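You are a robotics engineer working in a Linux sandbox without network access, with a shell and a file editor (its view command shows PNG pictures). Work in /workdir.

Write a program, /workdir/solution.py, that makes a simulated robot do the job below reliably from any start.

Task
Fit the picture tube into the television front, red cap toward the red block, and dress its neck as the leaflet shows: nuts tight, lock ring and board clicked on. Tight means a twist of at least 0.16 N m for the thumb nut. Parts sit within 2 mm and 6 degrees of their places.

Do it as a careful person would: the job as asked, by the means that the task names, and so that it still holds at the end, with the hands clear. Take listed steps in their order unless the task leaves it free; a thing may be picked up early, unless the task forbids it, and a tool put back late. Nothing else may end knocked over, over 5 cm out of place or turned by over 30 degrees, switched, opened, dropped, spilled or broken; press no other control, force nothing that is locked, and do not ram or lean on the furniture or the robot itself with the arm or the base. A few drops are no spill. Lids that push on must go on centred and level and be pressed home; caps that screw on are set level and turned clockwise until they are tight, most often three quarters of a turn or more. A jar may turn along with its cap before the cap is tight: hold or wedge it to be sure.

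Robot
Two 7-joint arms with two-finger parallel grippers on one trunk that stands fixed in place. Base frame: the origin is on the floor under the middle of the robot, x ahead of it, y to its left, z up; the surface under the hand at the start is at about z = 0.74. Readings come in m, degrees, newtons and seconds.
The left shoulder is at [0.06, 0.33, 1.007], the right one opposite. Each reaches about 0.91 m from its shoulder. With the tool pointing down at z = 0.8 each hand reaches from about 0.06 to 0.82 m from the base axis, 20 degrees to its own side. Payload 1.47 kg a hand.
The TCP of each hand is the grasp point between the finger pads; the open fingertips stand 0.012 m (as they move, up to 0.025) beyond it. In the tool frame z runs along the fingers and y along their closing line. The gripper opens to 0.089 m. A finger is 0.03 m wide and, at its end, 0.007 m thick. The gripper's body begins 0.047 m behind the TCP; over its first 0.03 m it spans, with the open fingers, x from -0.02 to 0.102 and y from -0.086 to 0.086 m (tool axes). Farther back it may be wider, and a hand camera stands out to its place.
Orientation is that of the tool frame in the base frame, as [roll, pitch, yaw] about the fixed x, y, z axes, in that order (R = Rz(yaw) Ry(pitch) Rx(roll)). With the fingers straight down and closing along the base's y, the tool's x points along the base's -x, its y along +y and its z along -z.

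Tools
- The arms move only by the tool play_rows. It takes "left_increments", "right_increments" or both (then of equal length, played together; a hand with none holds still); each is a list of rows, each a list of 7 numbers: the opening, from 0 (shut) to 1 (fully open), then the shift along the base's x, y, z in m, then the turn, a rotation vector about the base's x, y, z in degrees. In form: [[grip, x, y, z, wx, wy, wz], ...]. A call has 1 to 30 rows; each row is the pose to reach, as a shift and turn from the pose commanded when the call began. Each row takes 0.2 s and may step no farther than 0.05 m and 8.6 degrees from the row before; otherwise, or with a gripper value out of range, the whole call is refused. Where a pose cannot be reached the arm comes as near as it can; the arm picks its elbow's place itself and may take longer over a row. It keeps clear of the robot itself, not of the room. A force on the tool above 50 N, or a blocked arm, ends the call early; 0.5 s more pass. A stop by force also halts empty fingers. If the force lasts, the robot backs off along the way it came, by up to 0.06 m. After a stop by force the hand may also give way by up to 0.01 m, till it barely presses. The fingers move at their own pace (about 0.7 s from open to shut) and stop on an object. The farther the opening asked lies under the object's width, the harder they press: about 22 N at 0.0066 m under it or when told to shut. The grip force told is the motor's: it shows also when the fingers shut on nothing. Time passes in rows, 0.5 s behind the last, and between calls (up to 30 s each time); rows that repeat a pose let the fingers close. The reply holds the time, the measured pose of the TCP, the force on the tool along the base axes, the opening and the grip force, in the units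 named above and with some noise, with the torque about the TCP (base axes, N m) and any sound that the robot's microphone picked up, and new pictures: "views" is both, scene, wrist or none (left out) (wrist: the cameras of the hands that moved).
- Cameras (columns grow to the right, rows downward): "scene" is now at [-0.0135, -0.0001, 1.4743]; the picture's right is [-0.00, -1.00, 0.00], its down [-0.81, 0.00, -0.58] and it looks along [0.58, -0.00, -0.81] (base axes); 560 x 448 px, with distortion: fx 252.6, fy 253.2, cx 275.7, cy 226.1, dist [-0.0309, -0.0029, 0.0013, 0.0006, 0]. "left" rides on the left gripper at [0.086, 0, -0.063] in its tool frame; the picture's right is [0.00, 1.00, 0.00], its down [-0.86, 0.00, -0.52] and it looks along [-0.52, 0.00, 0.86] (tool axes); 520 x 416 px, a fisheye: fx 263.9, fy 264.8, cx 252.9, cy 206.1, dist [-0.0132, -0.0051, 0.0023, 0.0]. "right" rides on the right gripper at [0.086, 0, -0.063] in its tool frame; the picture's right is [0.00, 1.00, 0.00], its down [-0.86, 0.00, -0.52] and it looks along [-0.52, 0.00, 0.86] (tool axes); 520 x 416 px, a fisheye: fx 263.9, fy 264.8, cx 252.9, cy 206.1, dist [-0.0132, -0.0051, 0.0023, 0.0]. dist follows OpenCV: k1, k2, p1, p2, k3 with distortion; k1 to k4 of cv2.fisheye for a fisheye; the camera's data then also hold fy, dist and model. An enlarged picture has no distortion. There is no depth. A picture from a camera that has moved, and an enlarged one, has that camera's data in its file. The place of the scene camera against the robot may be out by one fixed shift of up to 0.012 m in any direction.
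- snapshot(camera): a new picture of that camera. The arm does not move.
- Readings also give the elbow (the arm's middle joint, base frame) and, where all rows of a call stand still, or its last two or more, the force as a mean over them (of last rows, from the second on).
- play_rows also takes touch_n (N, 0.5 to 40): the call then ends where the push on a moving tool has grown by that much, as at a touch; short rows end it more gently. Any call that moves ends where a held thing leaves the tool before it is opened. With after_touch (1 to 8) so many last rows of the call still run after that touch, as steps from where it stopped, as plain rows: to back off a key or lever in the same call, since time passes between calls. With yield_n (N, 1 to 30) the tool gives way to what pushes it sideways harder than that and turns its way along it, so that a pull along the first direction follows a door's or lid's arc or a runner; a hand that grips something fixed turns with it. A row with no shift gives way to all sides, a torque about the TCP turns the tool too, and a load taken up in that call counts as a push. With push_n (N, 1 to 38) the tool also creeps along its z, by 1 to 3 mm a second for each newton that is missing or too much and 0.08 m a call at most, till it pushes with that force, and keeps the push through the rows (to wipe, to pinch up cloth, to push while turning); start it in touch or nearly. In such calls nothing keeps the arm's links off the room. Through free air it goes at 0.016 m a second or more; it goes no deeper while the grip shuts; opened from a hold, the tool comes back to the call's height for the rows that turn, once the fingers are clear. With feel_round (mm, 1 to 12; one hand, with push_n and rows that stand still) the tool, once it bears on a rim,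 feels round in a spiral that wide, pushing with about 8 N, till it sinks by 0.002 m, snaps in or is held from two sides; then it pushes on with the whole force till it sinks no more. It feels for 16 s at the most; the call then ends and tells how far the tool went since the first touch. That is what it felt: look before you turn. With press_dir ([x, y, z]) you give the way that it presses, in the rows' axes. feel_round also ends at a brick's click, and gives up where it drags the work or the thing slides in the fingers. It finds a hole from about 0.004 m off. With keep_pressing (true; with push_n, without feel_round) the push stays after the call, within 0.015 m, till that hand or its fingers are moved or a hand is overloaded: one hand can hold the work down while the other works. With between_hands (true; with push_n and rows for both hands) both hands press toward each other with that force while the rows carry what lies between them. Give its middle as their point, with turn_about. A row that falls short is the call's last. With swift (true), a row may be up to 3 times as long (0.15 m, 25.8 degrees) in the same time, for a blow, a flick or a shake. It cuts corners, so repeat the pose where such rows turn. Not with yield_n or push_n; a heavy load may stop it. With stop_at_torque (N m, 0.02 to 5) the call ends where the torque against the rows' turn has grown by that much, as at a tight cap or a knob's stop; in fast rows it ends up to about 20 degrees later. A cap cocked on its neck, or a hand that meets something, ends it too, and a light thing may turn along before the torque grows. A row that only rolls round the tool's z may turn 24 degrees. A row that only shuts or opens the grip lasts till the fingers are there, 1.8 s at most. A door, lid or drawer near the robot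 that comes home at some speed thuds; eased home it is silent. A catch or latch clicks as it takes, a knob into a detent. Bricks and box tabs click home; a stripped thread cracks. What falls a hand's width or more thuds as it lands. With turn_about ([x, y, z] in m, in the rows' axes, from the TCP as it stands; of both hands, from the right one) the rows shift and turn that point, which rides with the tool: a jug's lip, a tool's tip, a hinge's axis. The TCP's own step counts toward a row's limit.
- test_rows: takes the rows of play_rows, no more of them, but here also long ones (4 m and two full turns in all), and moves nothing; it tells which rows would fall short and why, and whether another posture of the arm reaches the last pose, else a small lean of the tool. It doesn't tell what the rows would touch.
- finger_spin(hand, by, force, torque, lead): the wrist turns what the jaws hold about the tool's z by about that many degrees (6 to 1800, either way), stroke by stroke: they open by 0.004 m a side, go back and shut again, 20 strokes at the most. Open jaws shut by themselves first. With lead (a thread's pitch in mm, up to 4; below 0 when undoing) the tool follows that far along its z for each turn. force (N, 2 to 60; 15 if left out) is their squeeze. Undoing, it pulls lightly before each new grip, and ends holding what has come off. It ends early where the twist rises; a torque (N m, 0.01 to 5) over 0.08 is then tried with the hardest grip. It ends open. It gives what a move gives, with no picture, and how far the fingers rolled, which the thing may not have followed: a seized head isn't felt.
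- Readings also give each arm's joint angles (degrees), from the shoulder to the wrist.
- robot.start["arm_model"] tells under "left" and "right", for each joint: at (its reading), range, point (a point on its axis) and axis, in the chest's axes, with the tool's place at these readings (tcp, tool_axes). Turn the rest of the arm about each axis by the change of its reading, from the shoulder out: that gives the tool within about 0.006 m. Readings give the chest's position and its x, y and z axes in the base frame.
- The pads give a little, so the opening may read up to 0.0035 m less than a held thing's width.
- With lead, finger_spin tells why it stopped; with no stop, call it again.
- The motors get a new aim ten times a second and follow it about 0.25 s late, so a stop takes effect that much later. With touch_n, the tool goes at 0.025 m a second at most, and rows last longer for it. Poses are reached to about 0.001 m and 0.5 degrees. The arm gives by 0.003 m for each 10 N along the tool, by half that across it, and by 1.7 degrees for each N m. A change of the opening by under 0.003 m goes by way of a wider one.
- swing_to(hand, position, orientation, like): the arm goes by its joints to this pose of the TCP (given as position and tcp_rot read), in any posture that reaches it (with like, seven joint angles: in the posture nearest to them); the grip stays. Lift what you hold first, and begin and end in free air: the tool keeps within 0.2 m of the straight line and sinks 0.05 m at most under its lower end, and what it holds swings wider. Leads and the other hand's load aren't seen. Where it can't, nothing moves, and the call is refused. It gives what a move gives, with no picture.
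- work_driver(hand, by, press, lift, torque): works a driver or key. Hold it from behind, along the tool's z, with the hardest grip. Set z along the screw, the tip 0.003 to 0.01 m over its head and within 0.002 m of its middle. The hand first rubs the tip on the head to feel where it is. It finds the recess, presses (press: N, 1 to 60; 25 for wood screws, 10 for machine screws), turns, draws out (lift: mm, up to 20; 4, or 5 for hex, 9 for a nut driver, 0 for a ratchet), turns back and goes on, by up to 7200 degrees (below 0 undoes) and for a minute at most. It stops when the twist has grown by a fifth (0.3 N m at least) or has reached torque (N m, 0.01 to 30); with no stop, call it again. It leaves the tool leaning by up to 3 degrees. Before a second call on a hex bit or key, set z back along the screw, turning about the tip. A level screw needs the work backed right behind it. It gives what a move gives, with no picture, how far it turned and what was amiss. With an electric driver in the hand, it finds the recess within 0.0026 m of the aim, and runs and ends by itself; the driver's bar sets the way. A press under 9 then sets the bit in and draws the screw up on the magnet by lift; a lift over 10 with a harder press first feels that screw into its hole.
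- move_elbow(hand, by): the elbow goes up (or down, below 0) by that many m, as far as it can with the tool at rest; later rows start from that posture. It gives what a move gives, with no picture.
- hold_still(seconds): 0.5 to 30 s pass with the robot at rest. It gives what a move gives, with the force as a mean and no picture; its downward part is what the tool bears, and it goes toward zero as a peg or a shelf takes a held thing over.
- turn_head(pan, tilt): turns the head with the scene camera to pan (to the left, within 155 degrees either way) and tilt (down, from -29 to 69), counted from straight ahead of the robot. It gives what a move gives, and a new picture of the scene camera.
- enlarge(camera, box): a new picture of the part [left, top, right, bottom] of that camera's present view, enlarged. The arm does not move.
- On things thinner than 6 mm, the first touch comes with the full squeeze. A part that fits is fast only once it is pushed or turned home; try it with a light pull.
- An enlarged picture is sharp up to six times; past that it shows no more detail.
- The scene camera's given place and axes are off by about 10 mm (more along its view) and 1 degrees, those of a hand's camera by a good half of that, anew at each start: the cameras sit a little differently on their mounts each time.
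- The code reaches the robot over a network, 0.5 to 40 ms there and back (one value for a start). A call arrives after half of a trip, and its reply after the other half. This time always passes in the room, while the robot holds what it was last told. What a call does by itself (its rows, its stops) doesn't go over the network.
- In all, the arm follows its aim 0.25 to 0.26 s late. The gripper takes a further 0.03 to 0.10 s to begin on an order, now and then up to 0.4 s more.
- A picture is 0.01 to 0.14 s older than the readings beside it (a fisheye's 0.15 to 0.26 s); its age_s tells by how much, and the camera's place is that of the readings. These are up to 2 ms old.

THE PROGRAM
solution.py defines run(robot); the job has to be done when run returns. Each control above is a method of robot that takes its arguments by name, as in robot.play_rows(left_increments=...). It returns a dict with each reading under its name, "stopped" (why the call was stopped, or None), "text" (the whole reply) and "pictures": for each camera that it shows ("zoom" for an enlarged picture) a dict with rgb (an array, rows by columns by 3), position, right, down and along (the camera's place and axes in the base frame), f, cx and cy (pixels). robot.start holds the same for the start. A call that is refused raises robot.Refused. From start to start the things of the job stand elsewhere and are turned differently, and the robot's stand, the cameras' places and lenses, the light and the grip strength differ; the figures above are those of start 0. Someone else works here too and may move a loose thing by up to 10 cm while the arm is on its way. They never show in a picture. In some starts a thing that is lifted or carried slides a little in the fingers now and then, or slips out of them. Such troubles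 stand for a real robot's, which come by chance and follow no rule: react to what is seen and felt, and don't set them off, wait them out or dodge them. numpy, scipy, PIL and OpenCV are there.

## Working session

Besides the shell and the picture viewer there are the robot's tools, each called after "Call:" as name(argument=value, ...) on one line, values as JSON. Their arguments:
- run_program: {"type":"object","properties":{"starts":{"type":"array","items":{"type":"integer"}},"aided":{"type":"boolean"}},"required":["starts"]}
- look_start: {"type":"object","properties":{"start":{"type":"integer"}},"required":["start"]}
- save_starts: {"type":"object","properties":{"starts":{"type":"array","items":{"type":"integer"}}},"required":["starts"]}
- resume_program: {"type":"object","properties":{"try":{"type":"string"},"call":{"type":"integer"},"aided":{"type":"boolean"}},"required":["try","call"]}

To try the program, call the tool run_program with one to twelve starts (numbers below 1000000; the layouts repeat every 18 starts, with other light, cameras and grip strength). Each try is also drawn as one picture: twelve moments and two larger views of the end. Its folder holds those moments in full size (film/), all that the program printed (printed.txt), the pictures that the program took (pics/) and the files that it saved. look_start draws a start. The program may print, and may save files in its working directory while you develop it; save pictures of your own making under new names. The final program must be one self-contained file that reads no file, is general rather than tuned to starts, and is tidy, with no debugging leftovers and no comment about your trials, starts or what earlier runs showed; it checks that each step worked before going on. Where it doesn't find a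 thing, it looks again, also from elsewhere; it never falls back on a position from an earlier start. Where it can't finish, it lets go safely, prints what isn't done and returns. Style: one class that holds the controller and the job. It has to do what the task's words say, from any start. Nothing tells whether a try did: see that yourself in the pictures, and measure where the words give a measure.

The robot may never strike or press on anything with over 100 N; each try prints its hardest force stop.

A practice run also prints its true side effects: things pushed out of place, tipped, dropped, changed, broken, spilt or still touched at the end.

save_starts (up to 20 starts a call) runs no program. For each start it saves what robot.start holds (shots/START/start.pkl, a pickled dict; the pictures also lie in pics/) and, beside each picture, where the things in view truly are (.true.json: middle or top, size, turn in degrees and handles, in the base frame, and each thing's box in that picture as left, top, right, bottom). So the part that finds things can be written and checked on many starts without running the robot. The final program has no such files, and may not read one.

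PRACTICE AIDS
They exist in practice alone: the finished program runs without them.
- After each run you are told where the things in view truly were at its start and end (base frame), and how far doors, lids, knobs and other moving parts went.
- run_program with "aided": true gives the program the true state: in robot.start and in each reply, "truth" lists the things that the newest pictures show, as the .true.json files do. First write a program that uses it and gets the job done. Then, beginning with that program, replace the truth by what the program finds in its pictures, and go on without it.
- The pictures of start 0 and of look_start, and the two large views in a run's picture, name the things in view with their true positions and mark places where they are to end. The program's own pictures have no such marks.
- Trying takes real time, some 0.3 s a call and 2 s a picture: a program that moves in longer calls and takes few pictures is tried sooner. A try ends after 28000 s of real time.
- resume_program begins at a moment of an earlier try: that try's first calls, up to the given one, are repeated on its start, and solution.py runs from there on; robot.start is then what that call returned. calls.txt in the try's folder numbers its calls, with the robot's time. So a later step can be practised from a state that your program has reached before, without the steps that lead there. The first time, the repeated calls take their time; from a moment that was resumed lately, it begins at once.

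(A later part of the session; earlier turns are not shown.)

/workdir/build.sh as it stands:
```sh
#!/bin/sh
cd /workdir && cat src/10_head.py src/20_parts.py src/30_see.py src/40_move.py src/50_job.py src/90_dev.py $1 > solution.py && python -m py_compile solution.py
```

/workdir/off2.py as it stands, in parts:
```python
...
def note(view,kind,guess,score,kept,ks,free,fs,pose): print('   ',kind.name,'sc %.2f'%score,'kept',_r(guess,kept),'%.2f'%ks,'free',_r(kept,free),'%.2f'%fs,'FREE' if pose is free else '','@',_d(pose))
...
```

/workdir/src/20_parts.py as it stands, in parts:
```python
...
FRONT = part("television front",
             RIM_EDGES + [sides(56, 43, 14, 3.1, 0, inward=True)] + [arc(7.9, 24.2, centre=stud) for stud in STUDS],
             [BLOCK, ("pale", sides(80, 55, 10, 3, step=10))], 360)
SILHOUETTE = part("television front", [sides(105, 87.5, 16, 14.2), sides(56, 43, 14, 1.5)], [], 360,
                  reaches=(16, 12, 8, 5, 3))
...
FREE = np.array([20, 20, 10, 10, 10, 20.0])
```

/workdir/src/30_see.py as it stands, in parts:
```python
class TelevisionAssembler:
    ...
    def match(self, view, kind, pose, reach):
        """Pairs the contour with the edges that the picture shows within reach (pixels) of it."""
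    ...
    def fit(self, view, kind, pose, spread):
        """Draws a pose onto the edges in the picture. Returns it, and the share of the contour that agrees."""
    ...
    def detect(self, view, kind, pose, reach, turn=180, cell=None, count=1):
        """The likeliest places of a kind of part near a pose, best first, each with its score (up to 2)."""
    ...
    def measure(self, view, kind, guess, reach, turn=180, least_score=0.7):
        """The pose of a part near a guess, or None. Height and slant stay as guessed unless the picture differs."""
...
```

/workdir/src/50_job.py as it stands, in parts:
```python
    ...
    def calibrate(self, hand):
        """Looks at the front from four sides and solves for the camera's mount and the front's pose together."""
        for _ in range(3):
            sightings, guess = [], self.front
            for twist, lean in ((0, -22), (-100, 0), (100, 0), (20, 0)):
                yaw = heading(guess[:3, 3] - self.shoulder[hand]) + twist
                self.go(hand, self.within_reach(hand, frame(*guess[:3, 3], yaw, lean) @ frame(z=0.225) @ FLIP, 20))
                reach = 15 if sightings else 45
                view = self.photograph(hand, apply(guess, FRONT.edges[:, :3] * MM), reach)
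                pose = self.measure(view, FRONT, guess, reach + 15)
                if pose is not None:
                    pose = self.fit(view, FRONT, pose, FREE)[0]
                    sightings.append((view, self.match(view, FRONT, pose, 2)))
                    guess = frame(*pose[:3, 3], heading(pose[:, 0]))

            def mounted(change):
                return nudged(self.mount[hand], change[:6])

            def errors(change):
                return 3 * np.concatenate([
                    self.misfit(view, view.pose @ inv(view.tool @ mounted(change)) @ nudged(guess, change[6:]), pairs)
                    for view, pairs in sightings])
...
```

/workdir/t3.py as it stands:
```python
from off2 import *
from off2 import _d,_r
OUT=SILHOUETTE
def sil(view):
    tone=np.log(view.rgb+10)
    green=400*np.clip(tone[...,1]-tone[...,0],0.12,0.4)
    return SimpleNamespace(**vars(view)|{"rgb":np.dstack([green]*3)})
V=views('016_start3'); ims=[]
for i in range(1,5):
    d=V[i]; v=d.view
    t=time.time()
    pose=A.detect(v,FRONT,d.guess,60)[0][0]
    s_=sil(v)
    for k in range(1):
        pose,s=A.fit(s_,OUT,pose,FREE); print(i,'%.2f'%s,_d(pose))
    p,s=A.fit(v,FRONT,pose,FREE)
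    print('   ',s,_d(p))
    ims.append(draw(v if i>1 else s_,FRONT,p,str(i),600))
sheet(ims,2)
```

View /workdir/pics/m.png

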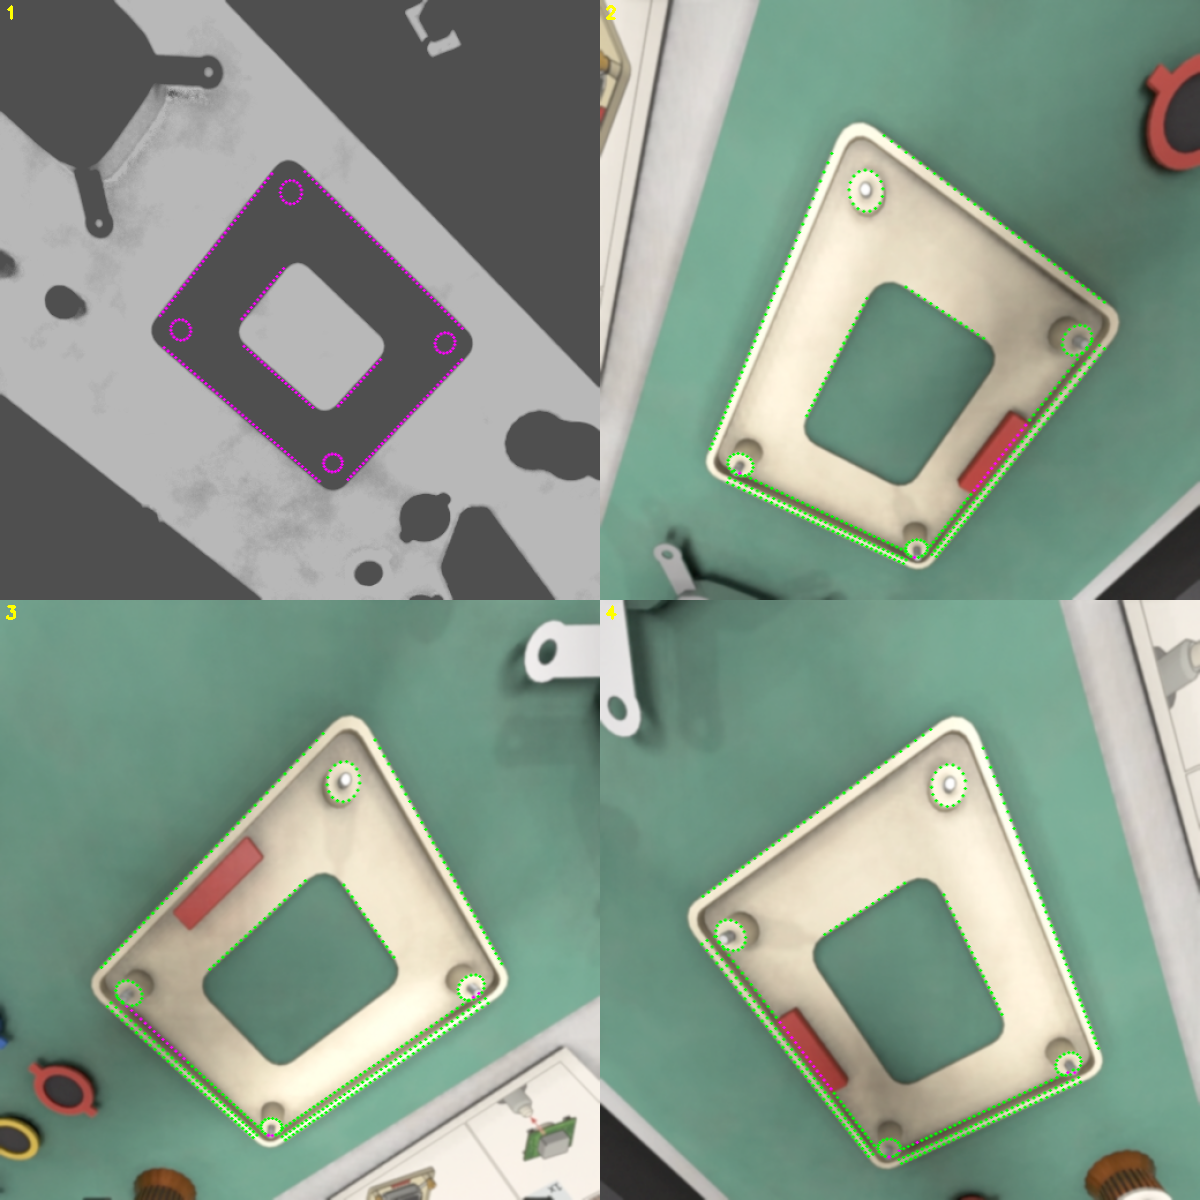

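```bash
cd /workdir && python - <<'EOF'
s=open('src/50_job.py').read()
s=s.replace('''                pose = self.measure(view, FRONT, guess, reach + 15)
                if pose is not None:
                    pose = self.fit(view, FRONT, pose, FREE)[0]
                    sightings.append((view, self.match(view, FRONT, pose, 2)))
''','''                greens = 3 * np.maximum(view.rgb[..., [1, 1, 1]] - view.rgb[..., :1], 0)
                pose = self.detect(view, FRONT, guess, reach + 15)[0][0]
                pose = self.fit(SimpleNamespace(**vars(view) | {"rgb": greens}), SILHOUETTE, pose, FREE)[0]
                pose, share = self.fit(view, FRONT, pose, FREE)
                self.note(view, FRONT, guess, 0, pose, share, pose, share, pose)
                if share > 0.75:
                    sightings.append((view, self.match(view, FRONT, pose, 2)))
''')
open('src/50_job.py','w').write(s)
EOF
sed -i 's/    green=400.*/    green=3*np.maximum(view.rgb[...,1]-view.rgb[...,0],0)/' t3.py; python t3.py; ./build.sh
```

```text
1 0.75 467.4 14.0 756.5 y-90.1 t0.1
    1.0 467.8 14.1 754.8 y-90.1 t0.2
2 0.70 465.2 9.9 754.8 y-90.1 t0.2
    0.9550827423167849 465.0 10.1 753.3 y-90.2 t0.4
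3 0.70 462.8 19.5 754.8 y-90.2 t0.2
    0.9574468085106383 463.1 19.4 753.2 y-90.2 t0.3
4 0.70 469.4 17.8 754.6 y-90.1 t0.4
    0.9527186761229315 469.2 17.7 753.3 y-90.2 t0.3
```

Call:
run_program(starts=[3])

```text
start 3: the program ran to its end; ended at 1204 s after 429 calls; force stops 0; side effects: none; picture: runs/017_start3/film.png
truly, at the start (base frame, m): television front middle [0.465, 0.015, 0.764], turned -90.0 degrees; picture tube middle [0.485, 0.275, 0.839], turned -90.0 degrees; degaussing coil middle [0.567, -0.4, 0.755], turned 65.0 degrees; deflection yoke middle [0.535, -0.2, 0.781], turned -90.0 degrees; purple magnet ring middle [0.34, -0.24, 0.756], turned 0.0 degrees; purple magnet ring middle [0.415, -0.31, 0.756], turned 0.0 degrees; red magnet ring middle [0.415, -0.17, 0.756], turned 0.0 degrees; red magnet ring middle [0.34, -0.31, 0.756], turned 0.0 degrees; blue magnet ring middle [0.415, -0.38, 0.756], turned 0.0 degrees; blue magnet ring middle [0.34, -0.17, 0.756], turned 0.0 degrees; spacer ring middle [0.415, -0.24, 0.756], turned -90.0 degrees; thumb nut middle [0.34, 0.365, 0.757], turned -90.0 degrees; thumb nut middle [0.34, 0.305, 0.757], turned -90.0 degrees; thumb nut middle [0.34, 0.245, 0.757], turned -90.0 degrees; thumb nut middle [0.352, 0.183, 0.757], turned -63.0 degrees; lock ring middle [0.34, -0.38, 0.753], turned -90.0 degrees
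truly, at the end (base frame, m): television front middle [0.465, 0.015, 0.764], turned -91.0 degrees; picture tube middle [0.466, 0.015, 0.843], turned -91.0 degrees; degaussing coil middle [0.468, 0.015, 0.789], turned -91.0 degrees; deflection yoke middle [0.466, 0.015, 0.859], turned -60.0 degrees; purple magnet ring middle [0.342, -0.232, 0.755], turned 24.0 degrees; purple magnet ring middle [0.466, 0.014, 0.866], turned 88.0 degrees; red magnet ring middle [0.415, -0.17, 0.756], turned 0.0 degrees; red magnet ring middle [0.34, -0.31, 0.756], turned 0.0 degrees; blue magnet ring middle [0.415, -0.38, 0.756], turned 0.0 degrees; blue magnet ring middle [0.34, -0.17, 0.756], turned 0.0 degrees; spacer ring middle [0.415, -0.24, 0.756], turned -90.0 degrees; thumb nut middle [0.398, -0.066, 0.783], turned -97.0 degrees; thumb nut middle [0.4, 0.098, 0.783], turned -133.0 degrees; thumb nut middle [0.53, -0.067, 0.783], turned -138.0 degrees; thumb nut middle [0.532, 0.097, 0.783], turned -110.0 degrees; lock ring middle [0.34, -0.38, 0.753], turned -90.0 degrees
-16>50 lean 0  0.0s
1115.1   see#56 purple ring sc 1.77 kept (4.06 11.76 0.00 y1.3 t0.0) 0.97 free (-0.14 0.01 -0.20 y0.0 t0.2) 0.97  @ 340.5 -240.3 755.8 y1.3 t0.0
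1115.1 plan purple ring right cost 6.36 tw -16>50 lean 0  0.0s
1126.2 plan purple ring right cost 6.36 tw -16>50 lean 0  0.0s
1127.7   see#57 purple ring sc 1.35 kept (3.89 8.06 0.00 y20.4 t0.0) 0.28 free (-2.14 0.51 -1.59 y3.4 t19.5) 0.93 FREE @ 342.0 -232.5 754.2 y25.1 t19.5
1127.7 plan purple ring right cost 9.39 tw 5>50 lean 0  0.0s
1131.3   see#58 purple ring sc 1.75 kept (0.26 0.26 0.13 y0.1 t0.0) 0.88 free (-0.19 -0.01 -0.26 y0.2 t0.5) 0.91  @ 342.2 -232.1 754.2 y25.2 t19.5
1131.3 plan purple ring right cost 9.31 tw 5>50 lean 0  0.0s
1139.4 plan purple ring right cost 9.31 tw 5>50 lean 0  0.0s
1141.7   see#59 purple ring sc 1.77 kept (-0.05 -0.12 -0.05 y0.0 t0.0) 0.91 free (-0.12 -0.00 -0.15 y0.2 t0.6) 0.93  @ 342.2 -232.2 754.2 y25.2 t19.5
1141.7 plan purple ring right cost 9.33 tw 5>50 lean 0  0.0s
1149.7 plan purple ring right cost 9.33 tw 5>50 lean 0  0.0s
1152.0   see#60 purple ring sc 1.76 kept (-0.33 0.07 -0.05 y-0.0 t0.0) 0.93 free (0.05 -0.02 0.07 y0.2 t0.6) 0.92  @ 341.8 -232.3 754.2 y25.2 t19.5
1152.0 plan purple ring right cost 9.35 tw 5>50 lean 0  0.0s
1159.4 plan purple ring right cost 9.35 tw 5>50 lean 0  0.0s
1161.8   see#61 purple ring sc 1.76 kept (0.17 -0.07 0.02 y0.1 t0.0) 0.89 free (-0.15 -0.01 -0.19 y0.2 t0.6) 0.92  @ 342.0 -232.3 754.2 y25.2 t19.5
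1161.8 plan purple ring right cost 9.34 tw 5>50 lean 0  0.0s
1169.3 plan purple ring right cost 9.34 tw 5>50 lean 0  0.0s
1171.7   see#62 purple ring sc 1.76 kept (-0.00 -0.18 -0.05 y-0.0 t0.0) 0.92 free (-0.19 -0.01 -0.25 y0.1 t0.6) 0.94  @ 342.1 -232.5 754.2 y25.2 t19.5
1171.7 plan purple ring right cost 9.36 tw 5>50 lean 0  0.0s
1179.4 plan purple ring right cost 9.36 tw 5>50 lean 0  0.0s
1181.7   see#63 purple ring sc 1.76 kept (0.13 0.26 0.10 y-0.1 t0.0) 0.91 free (-0.20 0.00 -0.26 y0.2 t0.7) 0.96  @ 342.1 -232.2 754.2 y25.1 t19.5
1181.7 plan purple ring right cost 9.32 tw 5>50 lean 0  0.0s
1189.5 plan purple ring right cost 9.32 tw 5>50 lean 0  0.0s
1191.8   see#64 purple ring sc 1.76 kept (0.04 -0.18 -0.04 y0.0 t0.0) 0.91 free (-0.26 -0.02 -0.36 y0.4 t0.6) 0.94  @ 342.2 -232.3 754.2 y25.1 t19.5
1191.8 plan purple ring right cost 9.33 tw 5>50 lean 0  0.0s
Stopped: the purple ring does not go into its place. Not done: purple ring, red ring, red ring, blue ring, blue ring, spacer, lock ring, board.
1204.3 end; cpu 76
```

```bash
cd /workdir && grep -v "search\|WARN" runs/017_start3/printed.txt | cut -c1-190 | head -150
```

```text
  35.8   see#1 television front sc 0.00 kept (7.37 10.48 14.94 y3.5 t0.2) 1.00 free (0.00 0.00 0.00 y-0.0 t0.0) 1.00 FREE @ 467.9 14.1 754.9 y-90.1 t0.2
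  41.5   see#2 television front sc 0.00 kept (4.07 -2.79 -1.64 y-0.1 t0.4) 0.96 free (-0.00 0.00 0.00 y-0.0 t0.0) 0.96 FREE @ 465.1 10.1 753.3 y-90.2 t0.4
  48.3   see#3 television front sc 0.00 kept (-9.69 -1.58 -0.00 y-0.0 t0.2) 0.96 free (-0.00 -0.00 0.00 y-0.0 t0.0) 0.96 FREE @ 463.5 19.8 753.3 y-90.2 t0.2
  52.2   see#4 television front sc 0.00 kept (2.07 5.54 0.19 y0.0 t0.3) 0.95 free (-0.00 0.00 0.00 y-0.0 t0.0) 0.95 FREE @ 469.1 17.7 753.5 y-90.2 t0.3
  52.2 calib right [-2.92 -5.02  6.23 -0.12 -0.3  -1.33] rms 0.31 in 0.97 465.0 15.0 747.7 y-88.8 t0.0
  62.5   see#5 television front sc 0.00 kept (5.87 -0.99 -3.92 y-1.4 t0.3) 1.00 free (0.00 0.00 0.00 y0.0 t0.0) 1.00 FREE @ 464.2 9.1 743.8 y-90.2 t0.3
  67.9   see#6 television front sc 0.00 kept (-8.89 -3.97 -1.05 y-0.1 t0.4) 0.99 free (0.00 0.00 0.00 y0.0 t0.0) 0.99 FREE @ 460.2 18.0 742.7 y-90.3 t0.4
  75.1   see#7 television front sc 0.00 kept (4.18 9.83 0.07 y-0.0 t0.3) 0.95 free (0.00 0.00 0.00 y-0.0 t0.0) 0.95 FREE @ 470.0 13.8 742.8 y-90.3 t0.3
  79.0   see#8 television front sc 0.00 kept (4.06 -5.43 0.05 y0.0 t0.2) 0.96 free (0.00 -0.00 0.00 y0.0 t0.0) 0.96 FREE @ 464.6 9.8 742.9 y-90.3 t0.2
  79.0 calib left [-0.75 -7.54 -4.75 -0.22 -0.15 -0.81] rms 0.11 in 0.98 464.8 15.1 747.8 y-89.5 t0.0
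  79.0 ===== picture tube (0, 0, 4)
  79.0 plan picture tube left cost 0.10 tw 6>38 lean 0  0.0s
  82.9   see#9 picture tube sc 0.57 kept (-13.96 -31.99 0.00 y167.7 t0.0) 0.13 free (-1.44 2.28 -2.31 y0.6 t2.2) 0.21 FREE @ 465.4 300.3 745.4 y78.3 t2.2
  88.6 plan picture tube left cost 0.08 tw -28>8 lean 0  0.0s
 115.2   see#10 picture tube sc 1.01 kept (12.08 -10.61 0.00 y1.8 t0.0) 0.95 free (0.02 -0.06 -0.30 y0.0 t0.0) 0.95  @ 436.8 303.8 747.8 y-88.2 t0.0
 115.2 plan picture tube left cost 0.07 tw -24>8 lean 0  0.0s
 133.9   see#11 picture tube sc 0.91 kept (-0.72 0.49 -0.00 y0.1 t0.0) 0.79 free (-0.07 0.10 -0.39 y-0.0 t0.4) 0.94 FREE @ 465.0 15.0 772.1 y-89.5 t0.1
 133.9   load change (-0.79 0.60 -0.39 y0.1 t0.4) w 22.2 F 26.3
 133.9   see#12 television front sc 1.02 kept (-0.02 0.29 0.00 y0.0 t0.0) 0.88 free (-0.07 0.00 0.04 y0.0 t0.1) 0.87  @ 465.0 15.1 747.8 y-89.5 t0.0
 141.7   insert picture tube left -0.49 clicked False
 145.5   see#13 picture tube sc 0.91 kept (0.50 0.52 0.00 y-0.1 t0.0) 0.94 free (-0.00 -0.10 -0.38 y-0.0 t0.1) 0.95  @ 465.6 14.6 751.8 y-89.6 t0.0
 145.5   PLACED (0.50 0.52 0.00 y-0.1 t0.0)
 145.5 ===== thumb nut (82.0, 66.0, 32)
 145.5 plan thumb nut left cost 0.04 tw -1>11 lean 0  0.1s
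 150.7   see#14 thumb nut sc 1.87 kept (-9.59 -9.60 0.00 y0.3 t0.0) 0.99 free (0.18 -0.06 0.27 y0.0 t0.0) 0.99  @ 339.9 244.8 747.8 y15.3 t0.0
 150.7 plan thumb nut left cost 0.07 tw -28>-19 lean 0  0.2s
 153.4   see#15 thumb nut sc 1.90 kept (-0.07 0.18 0.00 y0.3 t0.0) 1.00 free (0.08 -0.14 0.27 y0.1 t0.1) 1.00  @ 339.8 245.0 747.8 y15.6 t0.0
 153.4 plan thumb nut left cost 0.02 tw -27>-19 lean 0  0.1s
 170.6   see#16 thumb nut sc 1.61 kept (-0.33 0.27 -0.00 y-0.1 t0.0) 0.95 free (0.09 -0.16 0.29 y-0.0 t0.3) 0.95  @ 533.3 -64.8 792.8 y0.7 t0.2
 170.6   load change (-0.33 0.27 -0.00 y-0.1 t0.0) w 22.9 F 25.9
 170.6   see#17 television front sc 0.57 kept (0.24 -0.55 0.00 y-0.0 t0.0) 0.75 free (-0.23 -1.03 -1.92 y0.2 t0.9) 0.76  @ 464.5 14.9 747.8 y-89.6 t0.0
 176.1   insert thumb nut left -0.20 clicked False
 288.7   stroke 90->-120 total 2311 False 0.19
 294.2   stroke 90->78 total 2324 True 0.01
 303.5   stroke 90->32 total 2382 True 0.03
 307.1   see#18 thumb nut sc 1.68 kept (-1.25 -1.31 0.00 y-2.8 t0.0) 0.97 free (-0.57 0.14 -0.90 y-0.0 t0.1) 0.97  @ 529.9 -67.9 774.8 y-2.4 t0.0
 307.1   PLACED (-1.25 -1.31 0.00 y-2.8 t0.0)
 307.1 ===== thumb nut (-82.0, -66.0, 32)
 307.1 plan thumb nut left cost 0.21 tw 32>35 lean 0  0.1s
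 313.9   see#19 thumb nut sc 1.79 kept (-8.75 -14.56 0.00 y15.3 t0.0) 1.00 free (0.34 0.13 0.47 y0.1 t0.1) 1.00  @ 339.6 305.0 747.8 y15.3 t0.0
 313.9 plan thumb nut left cost 0.21 tw 20>35 lean 0  0.1s
 327.5   see#20 thumb nut sc 1.47 kept (-0.02 -0.11 0.00 y0.2 t0.0) 0.96 free (0.29 -0.02 0.26 y-0.0 t0.2) 0.96  @ 398.4 95.6 791.9 y0.7 t0.0
 327.5   load change (-0.02 -0.11 0.00 y0.2 t0.0) w 21.9 F 25.8
 327.5   see#21 television front sc 0.99 kept (-0.72 0.41 0.00 y-0.7 t0.0) 0.82 free (-0.01 0.10 -0.04 y0.0 t0.1) 0.82  @ 464.9 15.6 747.8 y-90.2 t0.0
 332.7   insert thumb nut left -0.20 clicked False
 344.4   stroke 120->120 total 150 True 0.01
 351.4   stroke 120->60 total 210 False 0.08
 378.8   stroke 120->117 total 663 True 0.07
 469.7   stroke 120->-29 total 2224 False 0.27
 478.6   stroke 120->61 total 2283 False 0.33
 482.3   stroke 120->114 total 2289 True 0.12
 485.7   see#22 thumb nut sc 1.62 kept (-0.13 0.85 0.00 y2.2 t0.0) 0.94 free (0.35 -0.66 -1.12 y0.1 t0.0) 0.92  @ 399.1 98.7 774.8 y2.0 t0.0
 485.7   PLACED (-0.13 0.85 0.00 y2.2 t0.0)
 485.7 ===== thumb nut (-82.0, 66.0, 32)
 485.7 plan thumb nut right cost 0.03 tw 30>18 lean 0  0.0s
 499.9   see#23 thumb nut sc 1.81 kept (-4.39 -8.50 0.00 y13.1 t0.0) 1.00 free (0.01 0.09 0.23 y0.0 t0.3) 1.00  @ 352.5 183.4 747.8 y13.1 t0.0
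 499.9 plan thumb nut right cost 0.04 tw 13>18 lean 0  0.1s
 513.5   see#24 thumb nut sc 1.60 kept (0.42 0.08 -0.00 y0.3 t0.0) 0.99 free (-0.19 -0.26 -0.25 y-0.2 t0.2) 1.00  @ 531.2 96.6 791.8 y0.2 t0.1
 513.5   load change (0.42 0.08 -0.00 y0.3 t0.0) w 22.5 F 26.6
 513.5   see#25 television front sc 0.58 kept (1.27 1.55 0.00 y0.8 t0.0) 0.72 free (0.10 -0.04 -0.01 y-0.0 t0.1) 0.72  @ 466.4 14.3 747.8 y-89.4 t0.0
 519.1   insert thumb nut left 0.10 clicked False
 631.3   stroke 60->-150 total 2310 False 0.34
 649.6   stroke 60->-149 total 2580 False 0.32
 667.8   stroke 60->-150 total 2849 False 0.34
 674.8   stroke 60->32 total 2877 True 0.16
 677.6   stroke 60->60 total 2877 True 0.08
 681.0   see#26 thumb nut sc 1.59 kept (-0.82 -0.08 0.00 y-4.5 t0.0) 0.87 free (0.46 -0.74 -1.15 y-0.1 t0.3) 0.86  @ 530.8 96.9 774.8 y-3.9 t0.0
 681.0   PLACED (-0.82 -0.08 0.00 y-4.5 t0.0)
 681.0 ===== thumb nut (82.0, -66.0, 32)
 681.0 plan thumb nut left cost 0.17 tw -41>-70 lean 0  0.1s
 692.3   see#27 thumb nut sc 1.86 kept (-8.36 -19.00 0.00 y-14.5 t0.0) 1.00 free (0.13 -0.01 0.22 y-0.0 t0.1) 1.00  @ 340.0 365.2 747.8 y-14.5 t0.0
 692.3 plan thumb nut left cost 0.17 tw -52>-70 lean 0  0.1s
 707.7   see#28 thumb nut sc 1.55 kept (-0.39 0.06 0.00 y0.1 t0.0) 0.93 free (0.38 -0.06 0.31 y-0.0 t0.4) 0.93  @ 402.5 -67.2 792.6 y-89.3 t0.3
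 707.7   load change (-0.39 0.06 0.00 y0.1 t0.0) w 22.9 F 26.0
 707.7   see#29 television front sc 0.53 kept (3.29 -3.02 0.00 y-0.9 t0.0) 0.62 free (-0.03 -0.01 0.03 y0.0 t0.1) 0.63  @ 463.5 11.0 747.8 y-90.3 t0.0
 712.8   insert thumb nut left 3.00 clicked False
 715.6   see#30 thumb nut sc 1.60 kept (0.03 0.02 -0.00 y0.1 t0.0) 0.93 free (0.34 -0.06 0.26 y-0.1 t0.4) 0.94  @ 397.2 -70.5 792.7 y-90.5 t0.4
 715.6   load change (0.03 0.02 -0.00 y0.1 t0.0) w 22.9 F 26.0
 715.6   see#31 television front sc 0.52 kept (-0.10 -0.43 0.00 y0.1 t0.0) 0.61 free (0.05 -0.26 0.66 y0.1 t0.4) 0.61  @ 463.0 11.1 747.8 y-90.3 t0.0
 720.2   insert thumb nut left 3.10 clicked False
 723.0   see#32 thumb nut sc 1.60 kept (0.01 -0.00 0.00 y-0.1 t0.0) 0.96 free (0.35 -0.08 0.28 y0.1 t0.3) 0.97  @ 396.4 -70.3 792.5 y-90.0 t0.4
 723.0   load change (0.01 -0.00 0.00 y-0.1 t0.0) w 22.9 F 25.8
 723.0   see#33 television front sc 0.51 kept (0.11 -0.05 0.00 y-0.0 t0.0) 0.59 free (0.32 -0.90 1.81 y0.4 t0.9) 0.60  @ 463.0 11.0 747.8 y-90.3 t0.0
 727.7   insert thumb nut left 2.70 clicked False
 730.5   see#34 thumb nut sc 1.60 kept (-0.02 0.01 0.00 y0.1 t0.0) 0.95 free (0.36 -0.08 0.36 y-0.1 t0.3) 0.94  @ 397.1 -69.9 793.4 y-90.4 t0.4
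 730.5   load change (-0.02 0.01 0.00 y0.1 t0.0) w 22.9 F 25.7
 730.5   see#35 television front sc 0.52 kept (0.06 0.24 0.00 y0.0 t0.0) 0.60 free (-0.02 -0.16 0.47 y0.1 t0.3) 0.61  @ 463.2 10.9 747.8 y-90.3 t0.0
 735.1   insert thumb nut left 2.90 clicked False
 748.9 plan thumb nut right cost 0.28 tw 24>52 lean 0  0.1s
 762.0   see#36 thumb nut sc 1.78 kept (0.75 0.03 0.00 y0.4 t0.0) 1.00 free (-0.03 0.05 0.05 y-0.0 t0.2) 1.00  @ 355.0 -110.2 747.8 y0.7 t0.0
 762.0 plan thumb nut left cost 0.22 tw -63>-70 lean 0  0.1s
 775.3   see#37 thumb nut sc 1.82 kept (-0.52 0.13 0.00 y-0.6 t0.0) 1.00 free (-0.06 -0.12 0.23 y0.0 t0.1) 1.00  @ 354.5 -110.1 747.8 y0.0 t0.0
 775.3 plan thumb nut left cost 0.16 tw -64>-70 lean 0  0.1s
 787.6   see#38 thumb nut sc 1.60 kept (-0.11 0.14 0.00 y0.8 t0.0) 0.92 free (0.02 -0.45 0.30 y-0.4 t0.7) 0.94  @ 396.4 -69.0 793.8 y0.4 t0.1
 787.6   load change (-0.11 0.14 0.00 y0.8 t0.0) w 22.8 F 26.6
 787.6   see#39 television front sc 0.52 kept (-4.33 0.13 0.00 y-0.1 t0.0) 0.74 free (0.10 0.01 -0.15 y-0.0 t0.2) 0.73  @ 463.4 15.3 747.8 y-90.4 t0.0
 793.3   insert thumb nut left -0.00 clicked False
 869.4   stroke 150->150 total 1471 True 0.01
 912.4   stroke 150->122 total 2189 True 0.05
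 916.1   stroke 150->140 total 2199 True 0.1
 920.1   stroke 150->136 total 2213 True 0.08
 923.5   see#40 thumb nut sc 1.59 kept (1.58 0.97 0.00 y9.2 t0.0) 0.96 free (-0.45 -0.12 -0.73 y0.1 t0.0) 0.97  @ 398.4 -65.4 774.8 y8.8 t0.0
 923.5   PLACED (1.58 0.97 0.00 y9.2 t0.0)
 929.0   see#41 television front sc 1.41 kept (-0.38 1.75 0.00 y0.0 t0.0) 0.90 free (-0.02 -0.00 -0.11 y0.0 t0.1) 0.89  @ 465.1 15.6 747.8 y-90.3 t0.0
 933.2   see#42 television front sc 1.23 kept (0.25 -0.04 0.00 y-0.1 t0.0) 0.89 free (0.00 -0.03 -0.24 y0.0 t0.0) 0.88  @ 465.1 15.4 747.8 y-90.4 t0.0
 933.2 neck [[0.61, 0.85, 0.0], [0.48, 0.9, 0.0]]
 933.2 ===== coil (0, 0, 34)
 933.2 plan coil right cost 3.12 tw -17>31 lean 0 RELAY 304.8 139.6 747.8 y180.0 t0.0 1.1s
 944.7   see#43 coil sc 1.65 kept (19.30 8.52 0.00 y1.5 t0.0) 0.88 free (-0.01 -0.05 -0.12 y0.0 t0.3) 0.87  @ 569.6 -400.2 747.8 y66.3 t0.0
 944.7 plan coil right cost 2.88 tw -18>31 lean 0 RELAY 304.8 139.6 747.8 y180.0 t0.0 1.4s
 971.8 plan coil left cost 2.78 tw -45>34 lean 7  0.0s
 984.7   see#44 coil sc 1.33 kept (-0.52 3.12 0.00 y-0.8 t0.0) 0.67 free (-0.00 -0.06 -0.17 y0.0 t0.2) 0.65  @ 307.1 136.1 747.8 y179.0 t0.0
 984.7 plan coil left cost 2.75 tw -45>34 lean 7  0.0s
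1001.1   see#45 coil sc 0.71 kept (0.60 -2.98 -0.00 y0.2 t0.0) 0.61 free (0.03 0.68 0.50 y-0.0 t0.1) 0.79  @ 463.5 15.1 948.0 y-90.5 t0.2
1001.1   load change (0.60 -2.98 -0.00 y0.2 t0.0) w 18.0 F 26.0
1001.1   see#46 television front sc 1.09 kept (0.21 0.27 0.00 y0.1 t0.0) 0.88 free (0.02 -0.06 -0.15 y-0.0 t0.0) 0.88  @ 465.4 15.2 747.8 y-90.3 t0.0
1020.7   insert coil left 0.12 clicked False
1026.1   see#47 coil sc 1.53 kept (0.02 -0.13 0.00 y0.2 t0.0) 0.74 free (-0.02 0.16 0.38 y-0.0 t0.3) 0.74  @ 466.1 14.6 781.8 y-90.1 t0.0
1026.1   PLACED (0.02 -0.13 0.00 y0.2 t0.0)
1026.1 ===== yoke (0, 0, 78)
1026.1 plan yoke right cost 2.02 tw 16>19 lean 0  0.4s
1037.0   see#48 yoke sc 1.11 kept (-5.08 13.06 0.00 y0.0 t0.0) 0.82 free (-0.39 -0.20 -0.34 y-0.0 t0.2) 0.88  @ 535.5 -199.9 747.8 y0.0 t0.0
1037.0 plan yoke right cost 2.00 tw 15>19 lean 0  0.6s
1053.8   see#49 yoke sc 0.86 kept (0.44 -0.20 0.00 y0.0 t0.0) 0.74 free (-0.16 -0.14 0.09 y-0.0 t0.3) 0.78  @ 466.5 15.5 947.6 y29.5 t0.4
1053.8   load change (0.44 -0.20 0.00 y0.0 t0.0) w 28.3 F 26.1
1053.8   see#50 television front sc 1.32 kept (-0.06 -0.45 0.00 y0.6 t0.0) 0.70 free (0.01 0.05 -0.35 y0.0 t0.7) 0.71  @ 464.9 15.2 747.8 y-89.7 t0.0
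1069.5   insert yoke left -0.30 clicked False
1073.3   see#51 yoke sc 1.06 kept (0.19 0.24 0.00 y-0.0 t0.0) 0.71 free (-0.38 -0.19 -0.21 y-0.0 t0.4) 0.73  @ 465.8 15.0 825.8 y30.3 t0.0
1073.3   PLACED (0.19 0.24 0.00 y-0.0 t0.0)
1073.3 ===== purple ring (0, 0, 118)
1073.3 plan purple ring right cost 3.81 tw -1>50 lean 0  0.0s
1078.3   see#52 purple ring sc 1.78 kept (2.52 14.99 0.00 y1.2 t0.0) 0.94 free (-0.14 0.02 -0.20 y0.0 t0.1) 0.96  @ 415.5 -310.2 755.8 y1.2 t0.0
1078.3 plan purple ring right cost 7.10 tw -2>50 lean 0  0.0s
1093.5   see#53 purple ring sc 1.47 kept (-1.07 -0.46 -0.00 y-0.6 t0.0) 0.32 free (1.14 -0.14 1.67 y0.0 t6.3) 0.89 FREE @ 466.1 14.9 948.1 y89.8 t6.5
1093.5   load change (0.07 -0.62 1.67 y-0.6 t6.3) w 40.6 F 25.7
1093.5   see#54 television front sc 1.45 kept (-0.04 0.41 0.00 y-0.0 t0.0) 0.89 free (-0.00 0.01 -0.54 y0.0 t0.2) 0.89  @ 465.3 15.3 747.8 y-89.7 t0.0
1105.4   insert purple ring left -2.07 clicked False
1109.4   see#55 purple ring sc 0.94 kept (-0.42 0.22 0.00 y-1.6 t0.0) 0.35 free (-0.64 -0.04 -1.01 y-0.2 t2.6) 0.46 FREE @ 466.0 13.7 864.8 y88.6 t2.6
1109.4   PLACED None
1109.4 ===== purple ring (0, 0, 121)
1109.4 plan purple ring right cost 4.36 tw -16>50 lean 0  0.0s
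1115.1   see#56 purple ring sc 1.77 kept (4.06 11.76 0.00 y1.3 t0.0) 0.97 free (-0.14 0.01 -0.20 y0.0 t0.2) 0.97  @ 340.5 -240.3 755.8 y1.3 t0.0
1115.1 plan purple ring right cost 6.36 tw -16>50 lean 0  0.0s
1126.2 plan purple ring right cost 6.36 tw -16>50 lean 0  0.0s
1127.7   see#57 purple ring sc 1.35 kept (3.89 8.06 0.00 y20.4 t0.0) 0.28 free (-2.14 0.51 -1.59 y3.4 t19.5) 0.93 FREE @ 342.0 -232.5 754.2 y25.1 t19.5
1127.7 plan purple ring right cost 9.39 tw 5>50 lean 0  0.0s
1131.3   see#58 purple ring sc 1.75 kept (0.26 0.26 0.13 y0.1 t0.0) 0.88 free (-0.19 -0.01 -0.26 y0.2 t0.5) 0.91  @ 342.2 -232.1 754.2 y25.2 t19.5
1131.3 plan purple ring right cost 9.31 tw 5>50 lean 0  0.0s
1139.4 plan purple ring right cost 9.31 tw 5>50 lean 0  0.0s
1141.7   see#59 purple ring sc 1.77 kept (-0.05 -0.12 -0.05 y0.0 t0.0) 0.91 free (-0.12 -0.00 -0.15 y0.2 t0.6) 0.93  @ 342.2 -232.2 754.2 y25.2 t19.5
```

```bash
cd /workdir && awk '($1>610 && $1<682) || ($1>1073 && $1<1130)' runs/017_start3/moves.txt | cut -c1-260; python off2.py 520 017_start3:17,25,29,39,50,53,55,56,57
```

```text
 611.5 right n30 {'stop_at_torque': 0.12} at 530.7 95.9 806.1 y-89.8 t0.3 err [-0.3 -0.5 -0.7] F [-0.3, -2.7, -0.1] M [0.05, -0.03, -0.03] w 20.9 J7 138  
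 614.6 right n12 {'swift': True} at 531.1 97.0 806.8 y120.2 t0.1 err [0.1 0.6 0.3] F [0.0, -0.3, -0.3] M [0.0, 0.01, 0.0] w 32.7 J7 -55  
 621.3 right n30 {'stop_at_torque': 0.12} at 530.7 95.9 806.0 y-89.7 t0.2 err [-0.3 -0.5 -0.5] F [0.6, 1.5, 0.6] M [-0.05, 0.01, -0.04] w 22.7 J7 137  
 624.5 right n12 {'swift': True} at 530.4 96.3 805.7 y120.2 t0.1 err [-0.6 -0.1 -0.8] F [-0.3, -0.7, 0.2] M [0.0, 0.03, -0.03] w 32.9 J7 -55  
 631.3 right n30 {'stop_at_torque': 0.12} at 531.5 96.7 806.7 y-89.2 t0.1 err [0.5 0.3 0.2] F [-3.1, -0.4, 0.4] M [-0.02, 0.04, 0.34] w 21.7 J7 137  
 634.5 right n12 {'swift': True} at 531.0 96.3 806.7 y120.4 t0.2 err [ 0.  -0.1  0.2] F [0.8, -0.3, -0.6] M [-0.01, 0.01, -0.01] w 31.9 J7 -55  
 641.0 right n24 {'stop_at_torque': 0.22} at 531.7 96.2 806.4 y60.4 t0.2 err [ 0.7 -0.2 -0.1] F [-0.1, 0.5, -0.5] M [-0.03, -0.02, 0.06] w 22.5 J7 0  
 642.9 right n5 {'swift': True} at 531.7 96.4 807.2 y120.3 t0.2 err [ 0.7 -0.   0.7] F [-0.4, 0.6, 0.4] M [-0.01, -0.02, 0.0] w 32.4 J7 -56  
 649.6 right n30 {'stop_at_torque': 0.12} at 531.2 95.6 805.6 y-89.1 t0.3 err [ 0.2 -0.8 -0.9] F [1.0, 1.6, 0.0] M [-0.02, 0.0, 0.32] w 21.7 J7 137  
 652.7 right n12 {'swift': True} at 530.0 96.8 806.5 y120.4 t0.4 err [-1.   0.4 -0. ] F [-0.2, 0.0, 0.7] M [-0.04, -0.03, -0.01] w 33.0 J7 -56  
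 659.4 right n24 {'stop_at_torque': 0.22} at 531.6 96.3 805.8 y60.3 t0.2 err [ 0.6 -0.1 -0.7] F [-2.2, 0.3, 0.5] M [-0.02, 0.01, 0.03] w 22.1 J7 0  
 661.1 right n5 {'swift': True} at 531.5 95.8 806.8 y120.2 t0.3 err [ 0.5 -0.6  0.3] F [0.3, 0.3, -0.5] M [-0.01, 0.0, -0.03] w 32.5 J7 -55  
 667.8 right n30 {'stop_at_torque': 0.12} at 531.1 96.4 805.2 y-89.2 t0.2 err [ 0.1 -0.  -1.3] F [0.0, -0.5, -0.6] M [0.0, -0.01, 0.34] w 21.8 J7 138  
 670.9 right n12 {'swift': True} at 531.1 95.4 805.5 y120.3 t0.0 err [ 0.1 -1.  -1. ] F [0.9, -0.2, -0.9] M [-0.05, 0.01, 0.0] w 32.5 J7 -55  
 674.8 right n24 {'stop_at_torque': 0.22} at 531.2 97.8 806.1 y92.0 t0.2 err [ 0.2  1.4 -0.4] F [-0.4, -0.1, -0.5] M [-0.07, 0.09, -0.16] w 21.3 J7 -29  stopped in row 14 (right hand): the torque grew by the amount asked; the commanded pose is now the measured
 676.3 right n4 {'swift': True} at 530.8 96.7 806.5 y121.1 t0.1 err [-0.2  0.3 -0. ] F [-0.3, -0.7, -0.1] M [0.02, -0.02, -0.01] w 32.7 J7 -57  
 677.6 right n24 {'stop_at_torque': 0.22} at 530.5 96.6 806.5 y120.6 t0.1 err [-0.5  0.2 -0. ] F [-0.4, 0.4, 0.0] M [-0.06, -0.01, -0.08] w 22.9 J7 -56  stopped in row 3 (right hand): the torque grew by the amount asked; the commanded pose is now the measured 
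 678.5 right n1  at 530.5 96.6 806.5 y120.6 t0.1 err [0. 0. 0.] F [0.7, 0.0, -0.4] M [-0.02, -0.01, -0.05] w 38.2 J7 -56  
 681.0 right n10  at 531.0 97.1 846.9 y120.6 t0.1 err [0.5 0.5 0.4] F [0.7, -0.1, -0.5] M [0.01, -0.01, 0.03] w 38.2 J7 -58  
1073.3 right n12  at 465.8 14.9 973.8 y60.5 t0.2 err [ 0.2 -0.2  0.2] F [-0.2, -0.4, 0.2] M [0.0, 0.0, -0.03] w 44.8 J7 -10  
1078.3 right n21  at 413.0 -325.5 807.7 y0.2 t0.1 err [ 0.  -0.3  0.8] F [0.2, 0.5, -0.2] M [0.02, 0.0, 0.01] w 56.8 J7 -3  
1079.8 right n3  at 415.3 -310.5 807.5 y1.1 t0.2 err [-0.2 -0.3  0.6] F [-0.1, -0.8, 0.4] M [0.01, -0.01, 0.0] w 56.8 J7 -2  
1081.7 right n7  at 414.8 -310.8 785.5 y1.0 t0.1 err [-0.7 -0.6 -0.4] F [-0.3, -0.7, -0.5] M [-0.02, 0.0, 0.03] w 56.8 J7 2  
1084.4 right n11 {'touch_n': 4.0} at 415.8 -310.6 778.9 y1.6 t0.1 err [ 0.3 -0.4  0.3] F [0.0, -1.0, 0.1] M [-0.04, -0.02, -0.02] w 56.8 J7 3  
1085.7 right n3  at 415.9 -310.6 779.0 y1.6 t0.1 err [ 0.4 -0.4  0.4] F [0.0, -0.3, 0.1] M [0.0, 0.01, 0.0] w 40.6 J7 3  
1087.5 right n6  at 415.1 -309.7 806.9 y1.5 t0.1 err [-0.4  0.5  0. ] F [0.2, 0.5, -0.3] M [0.0, -0.01, 0.02] w 40.6 J7 -2  
1093.5 right n27  at 465.4 15.3 969.6 y90.4 t0.2 err [-0.4  0.2 -0.4] F [-0.3, 0.8, -0.5] M [0.01, 0.0, 0.0] w 40.6 J7 -41  
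1095.1 right n3  at 467.7 14.3 967.9 y90.9 t6.4 err [-0.3 -0.7 -0.4] F [-0.4, 0.2, 0.5] M [0.02, 0.01, 0.0] w 40.6 J7 -43  
1096.8 right n6  at 468.3 14.9 961.3 y90.9 t6.4 err [ 0.3 -0.1  0. ] F [0.0, 0.1, -0.3] M [-0.02, -0.01, 0.0] w 40.6 J7 -42  
1105.4 right n38 {'touch_n': 4.0} at 467.8 15.1 891.2 y90.9 t6.3 err [-0.2  0.1  1.3] F [0.5, -0.7, 3.2] M [-0.04, -0.02, -0.01] w 40.6 J7 -40  
1106.3 right n1  at 467.3 15.0 890.0 y90.9 t6.3 err [-0.7 -0.   0.1] F [0.3, 0.9, 0.7] M [0.0, -0.03, -0.02] w 57.0 J7 -40  
1109.4 right n13  at 468.0 14.6 970.6 y90.9 t6.2 err [ 0.  -0.4  0. ] F [-0.2, -0.1, 0.0] M [-0.01, 0.0, 0.01] w 57.0 J7 -42  
1115.1 right n25  at 336.3 -252.5 807.0 y0.5 t0.1 err [-0.1 -0.5  0.1] F [-0.1, 0.1, -1.0] M [0.01, 0.0, -0.04] w 57.0 J7 -5  
1116.4 right n3  at 339.8 -240.1 806.7 y1.5 t0.1 err [-0.7  0.2 -0.2] F [-0.1, 0.2, 0.5] M [-0.02, -0.01, 0.05] w 57.0 J7 -3  
1118.3 right n7  at 340.5 -239.5 785.3 y1.4 t0.1 err [-0.   0.8 -0.6] F [-0.3, 0.7, 0.1] M [0.01, -0.01, -0.02] w 57.0 J7 -1  
1121.0 right n11 {'touch_n': 4.0} at 339.5 -241.6 779.5 y1.4 t0.1 err [-1.  -1.3  0.9] F [-0.4, 0.2, -0.4] M [0.01, 0.04, 0.01] w 57.0 J7 -1  
1122.5 right n3  at 339.1 -239.8 781.5 y1.4 t0.4 err [-1.4  0.5  2.9] F [-4.5, 2.5, 9.5] M [0.24, 0.2, -0.01] w 15.5 J7 -1  
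1124.0 right n1  at 339.5 -239.6 781.4 y1.2 t0.4 err [-1.   0.7  2.8] F [-0.7, 0.0, 0.1] M [0.01, 0.01, -0.03] w 56.6 J7 -0  
1126.2 right n8  at 340.4 -241.2 807.6 y1.7 t0.2 err [-0.1 -0.9  0.7] F [0.1, 0.1, -0.1] M [-0.02, 0.0, -0.01] w 56.6 J7 -4  
1127.7 right n5  at 340.3 -241.2 807.5 y1.7 t0.2 err [-0.2 -0.9  0.6] F [-0.2, 0.3, 0.6] M [-0.01, -0.03, 0.02] w 56.6 J7 -4  
```

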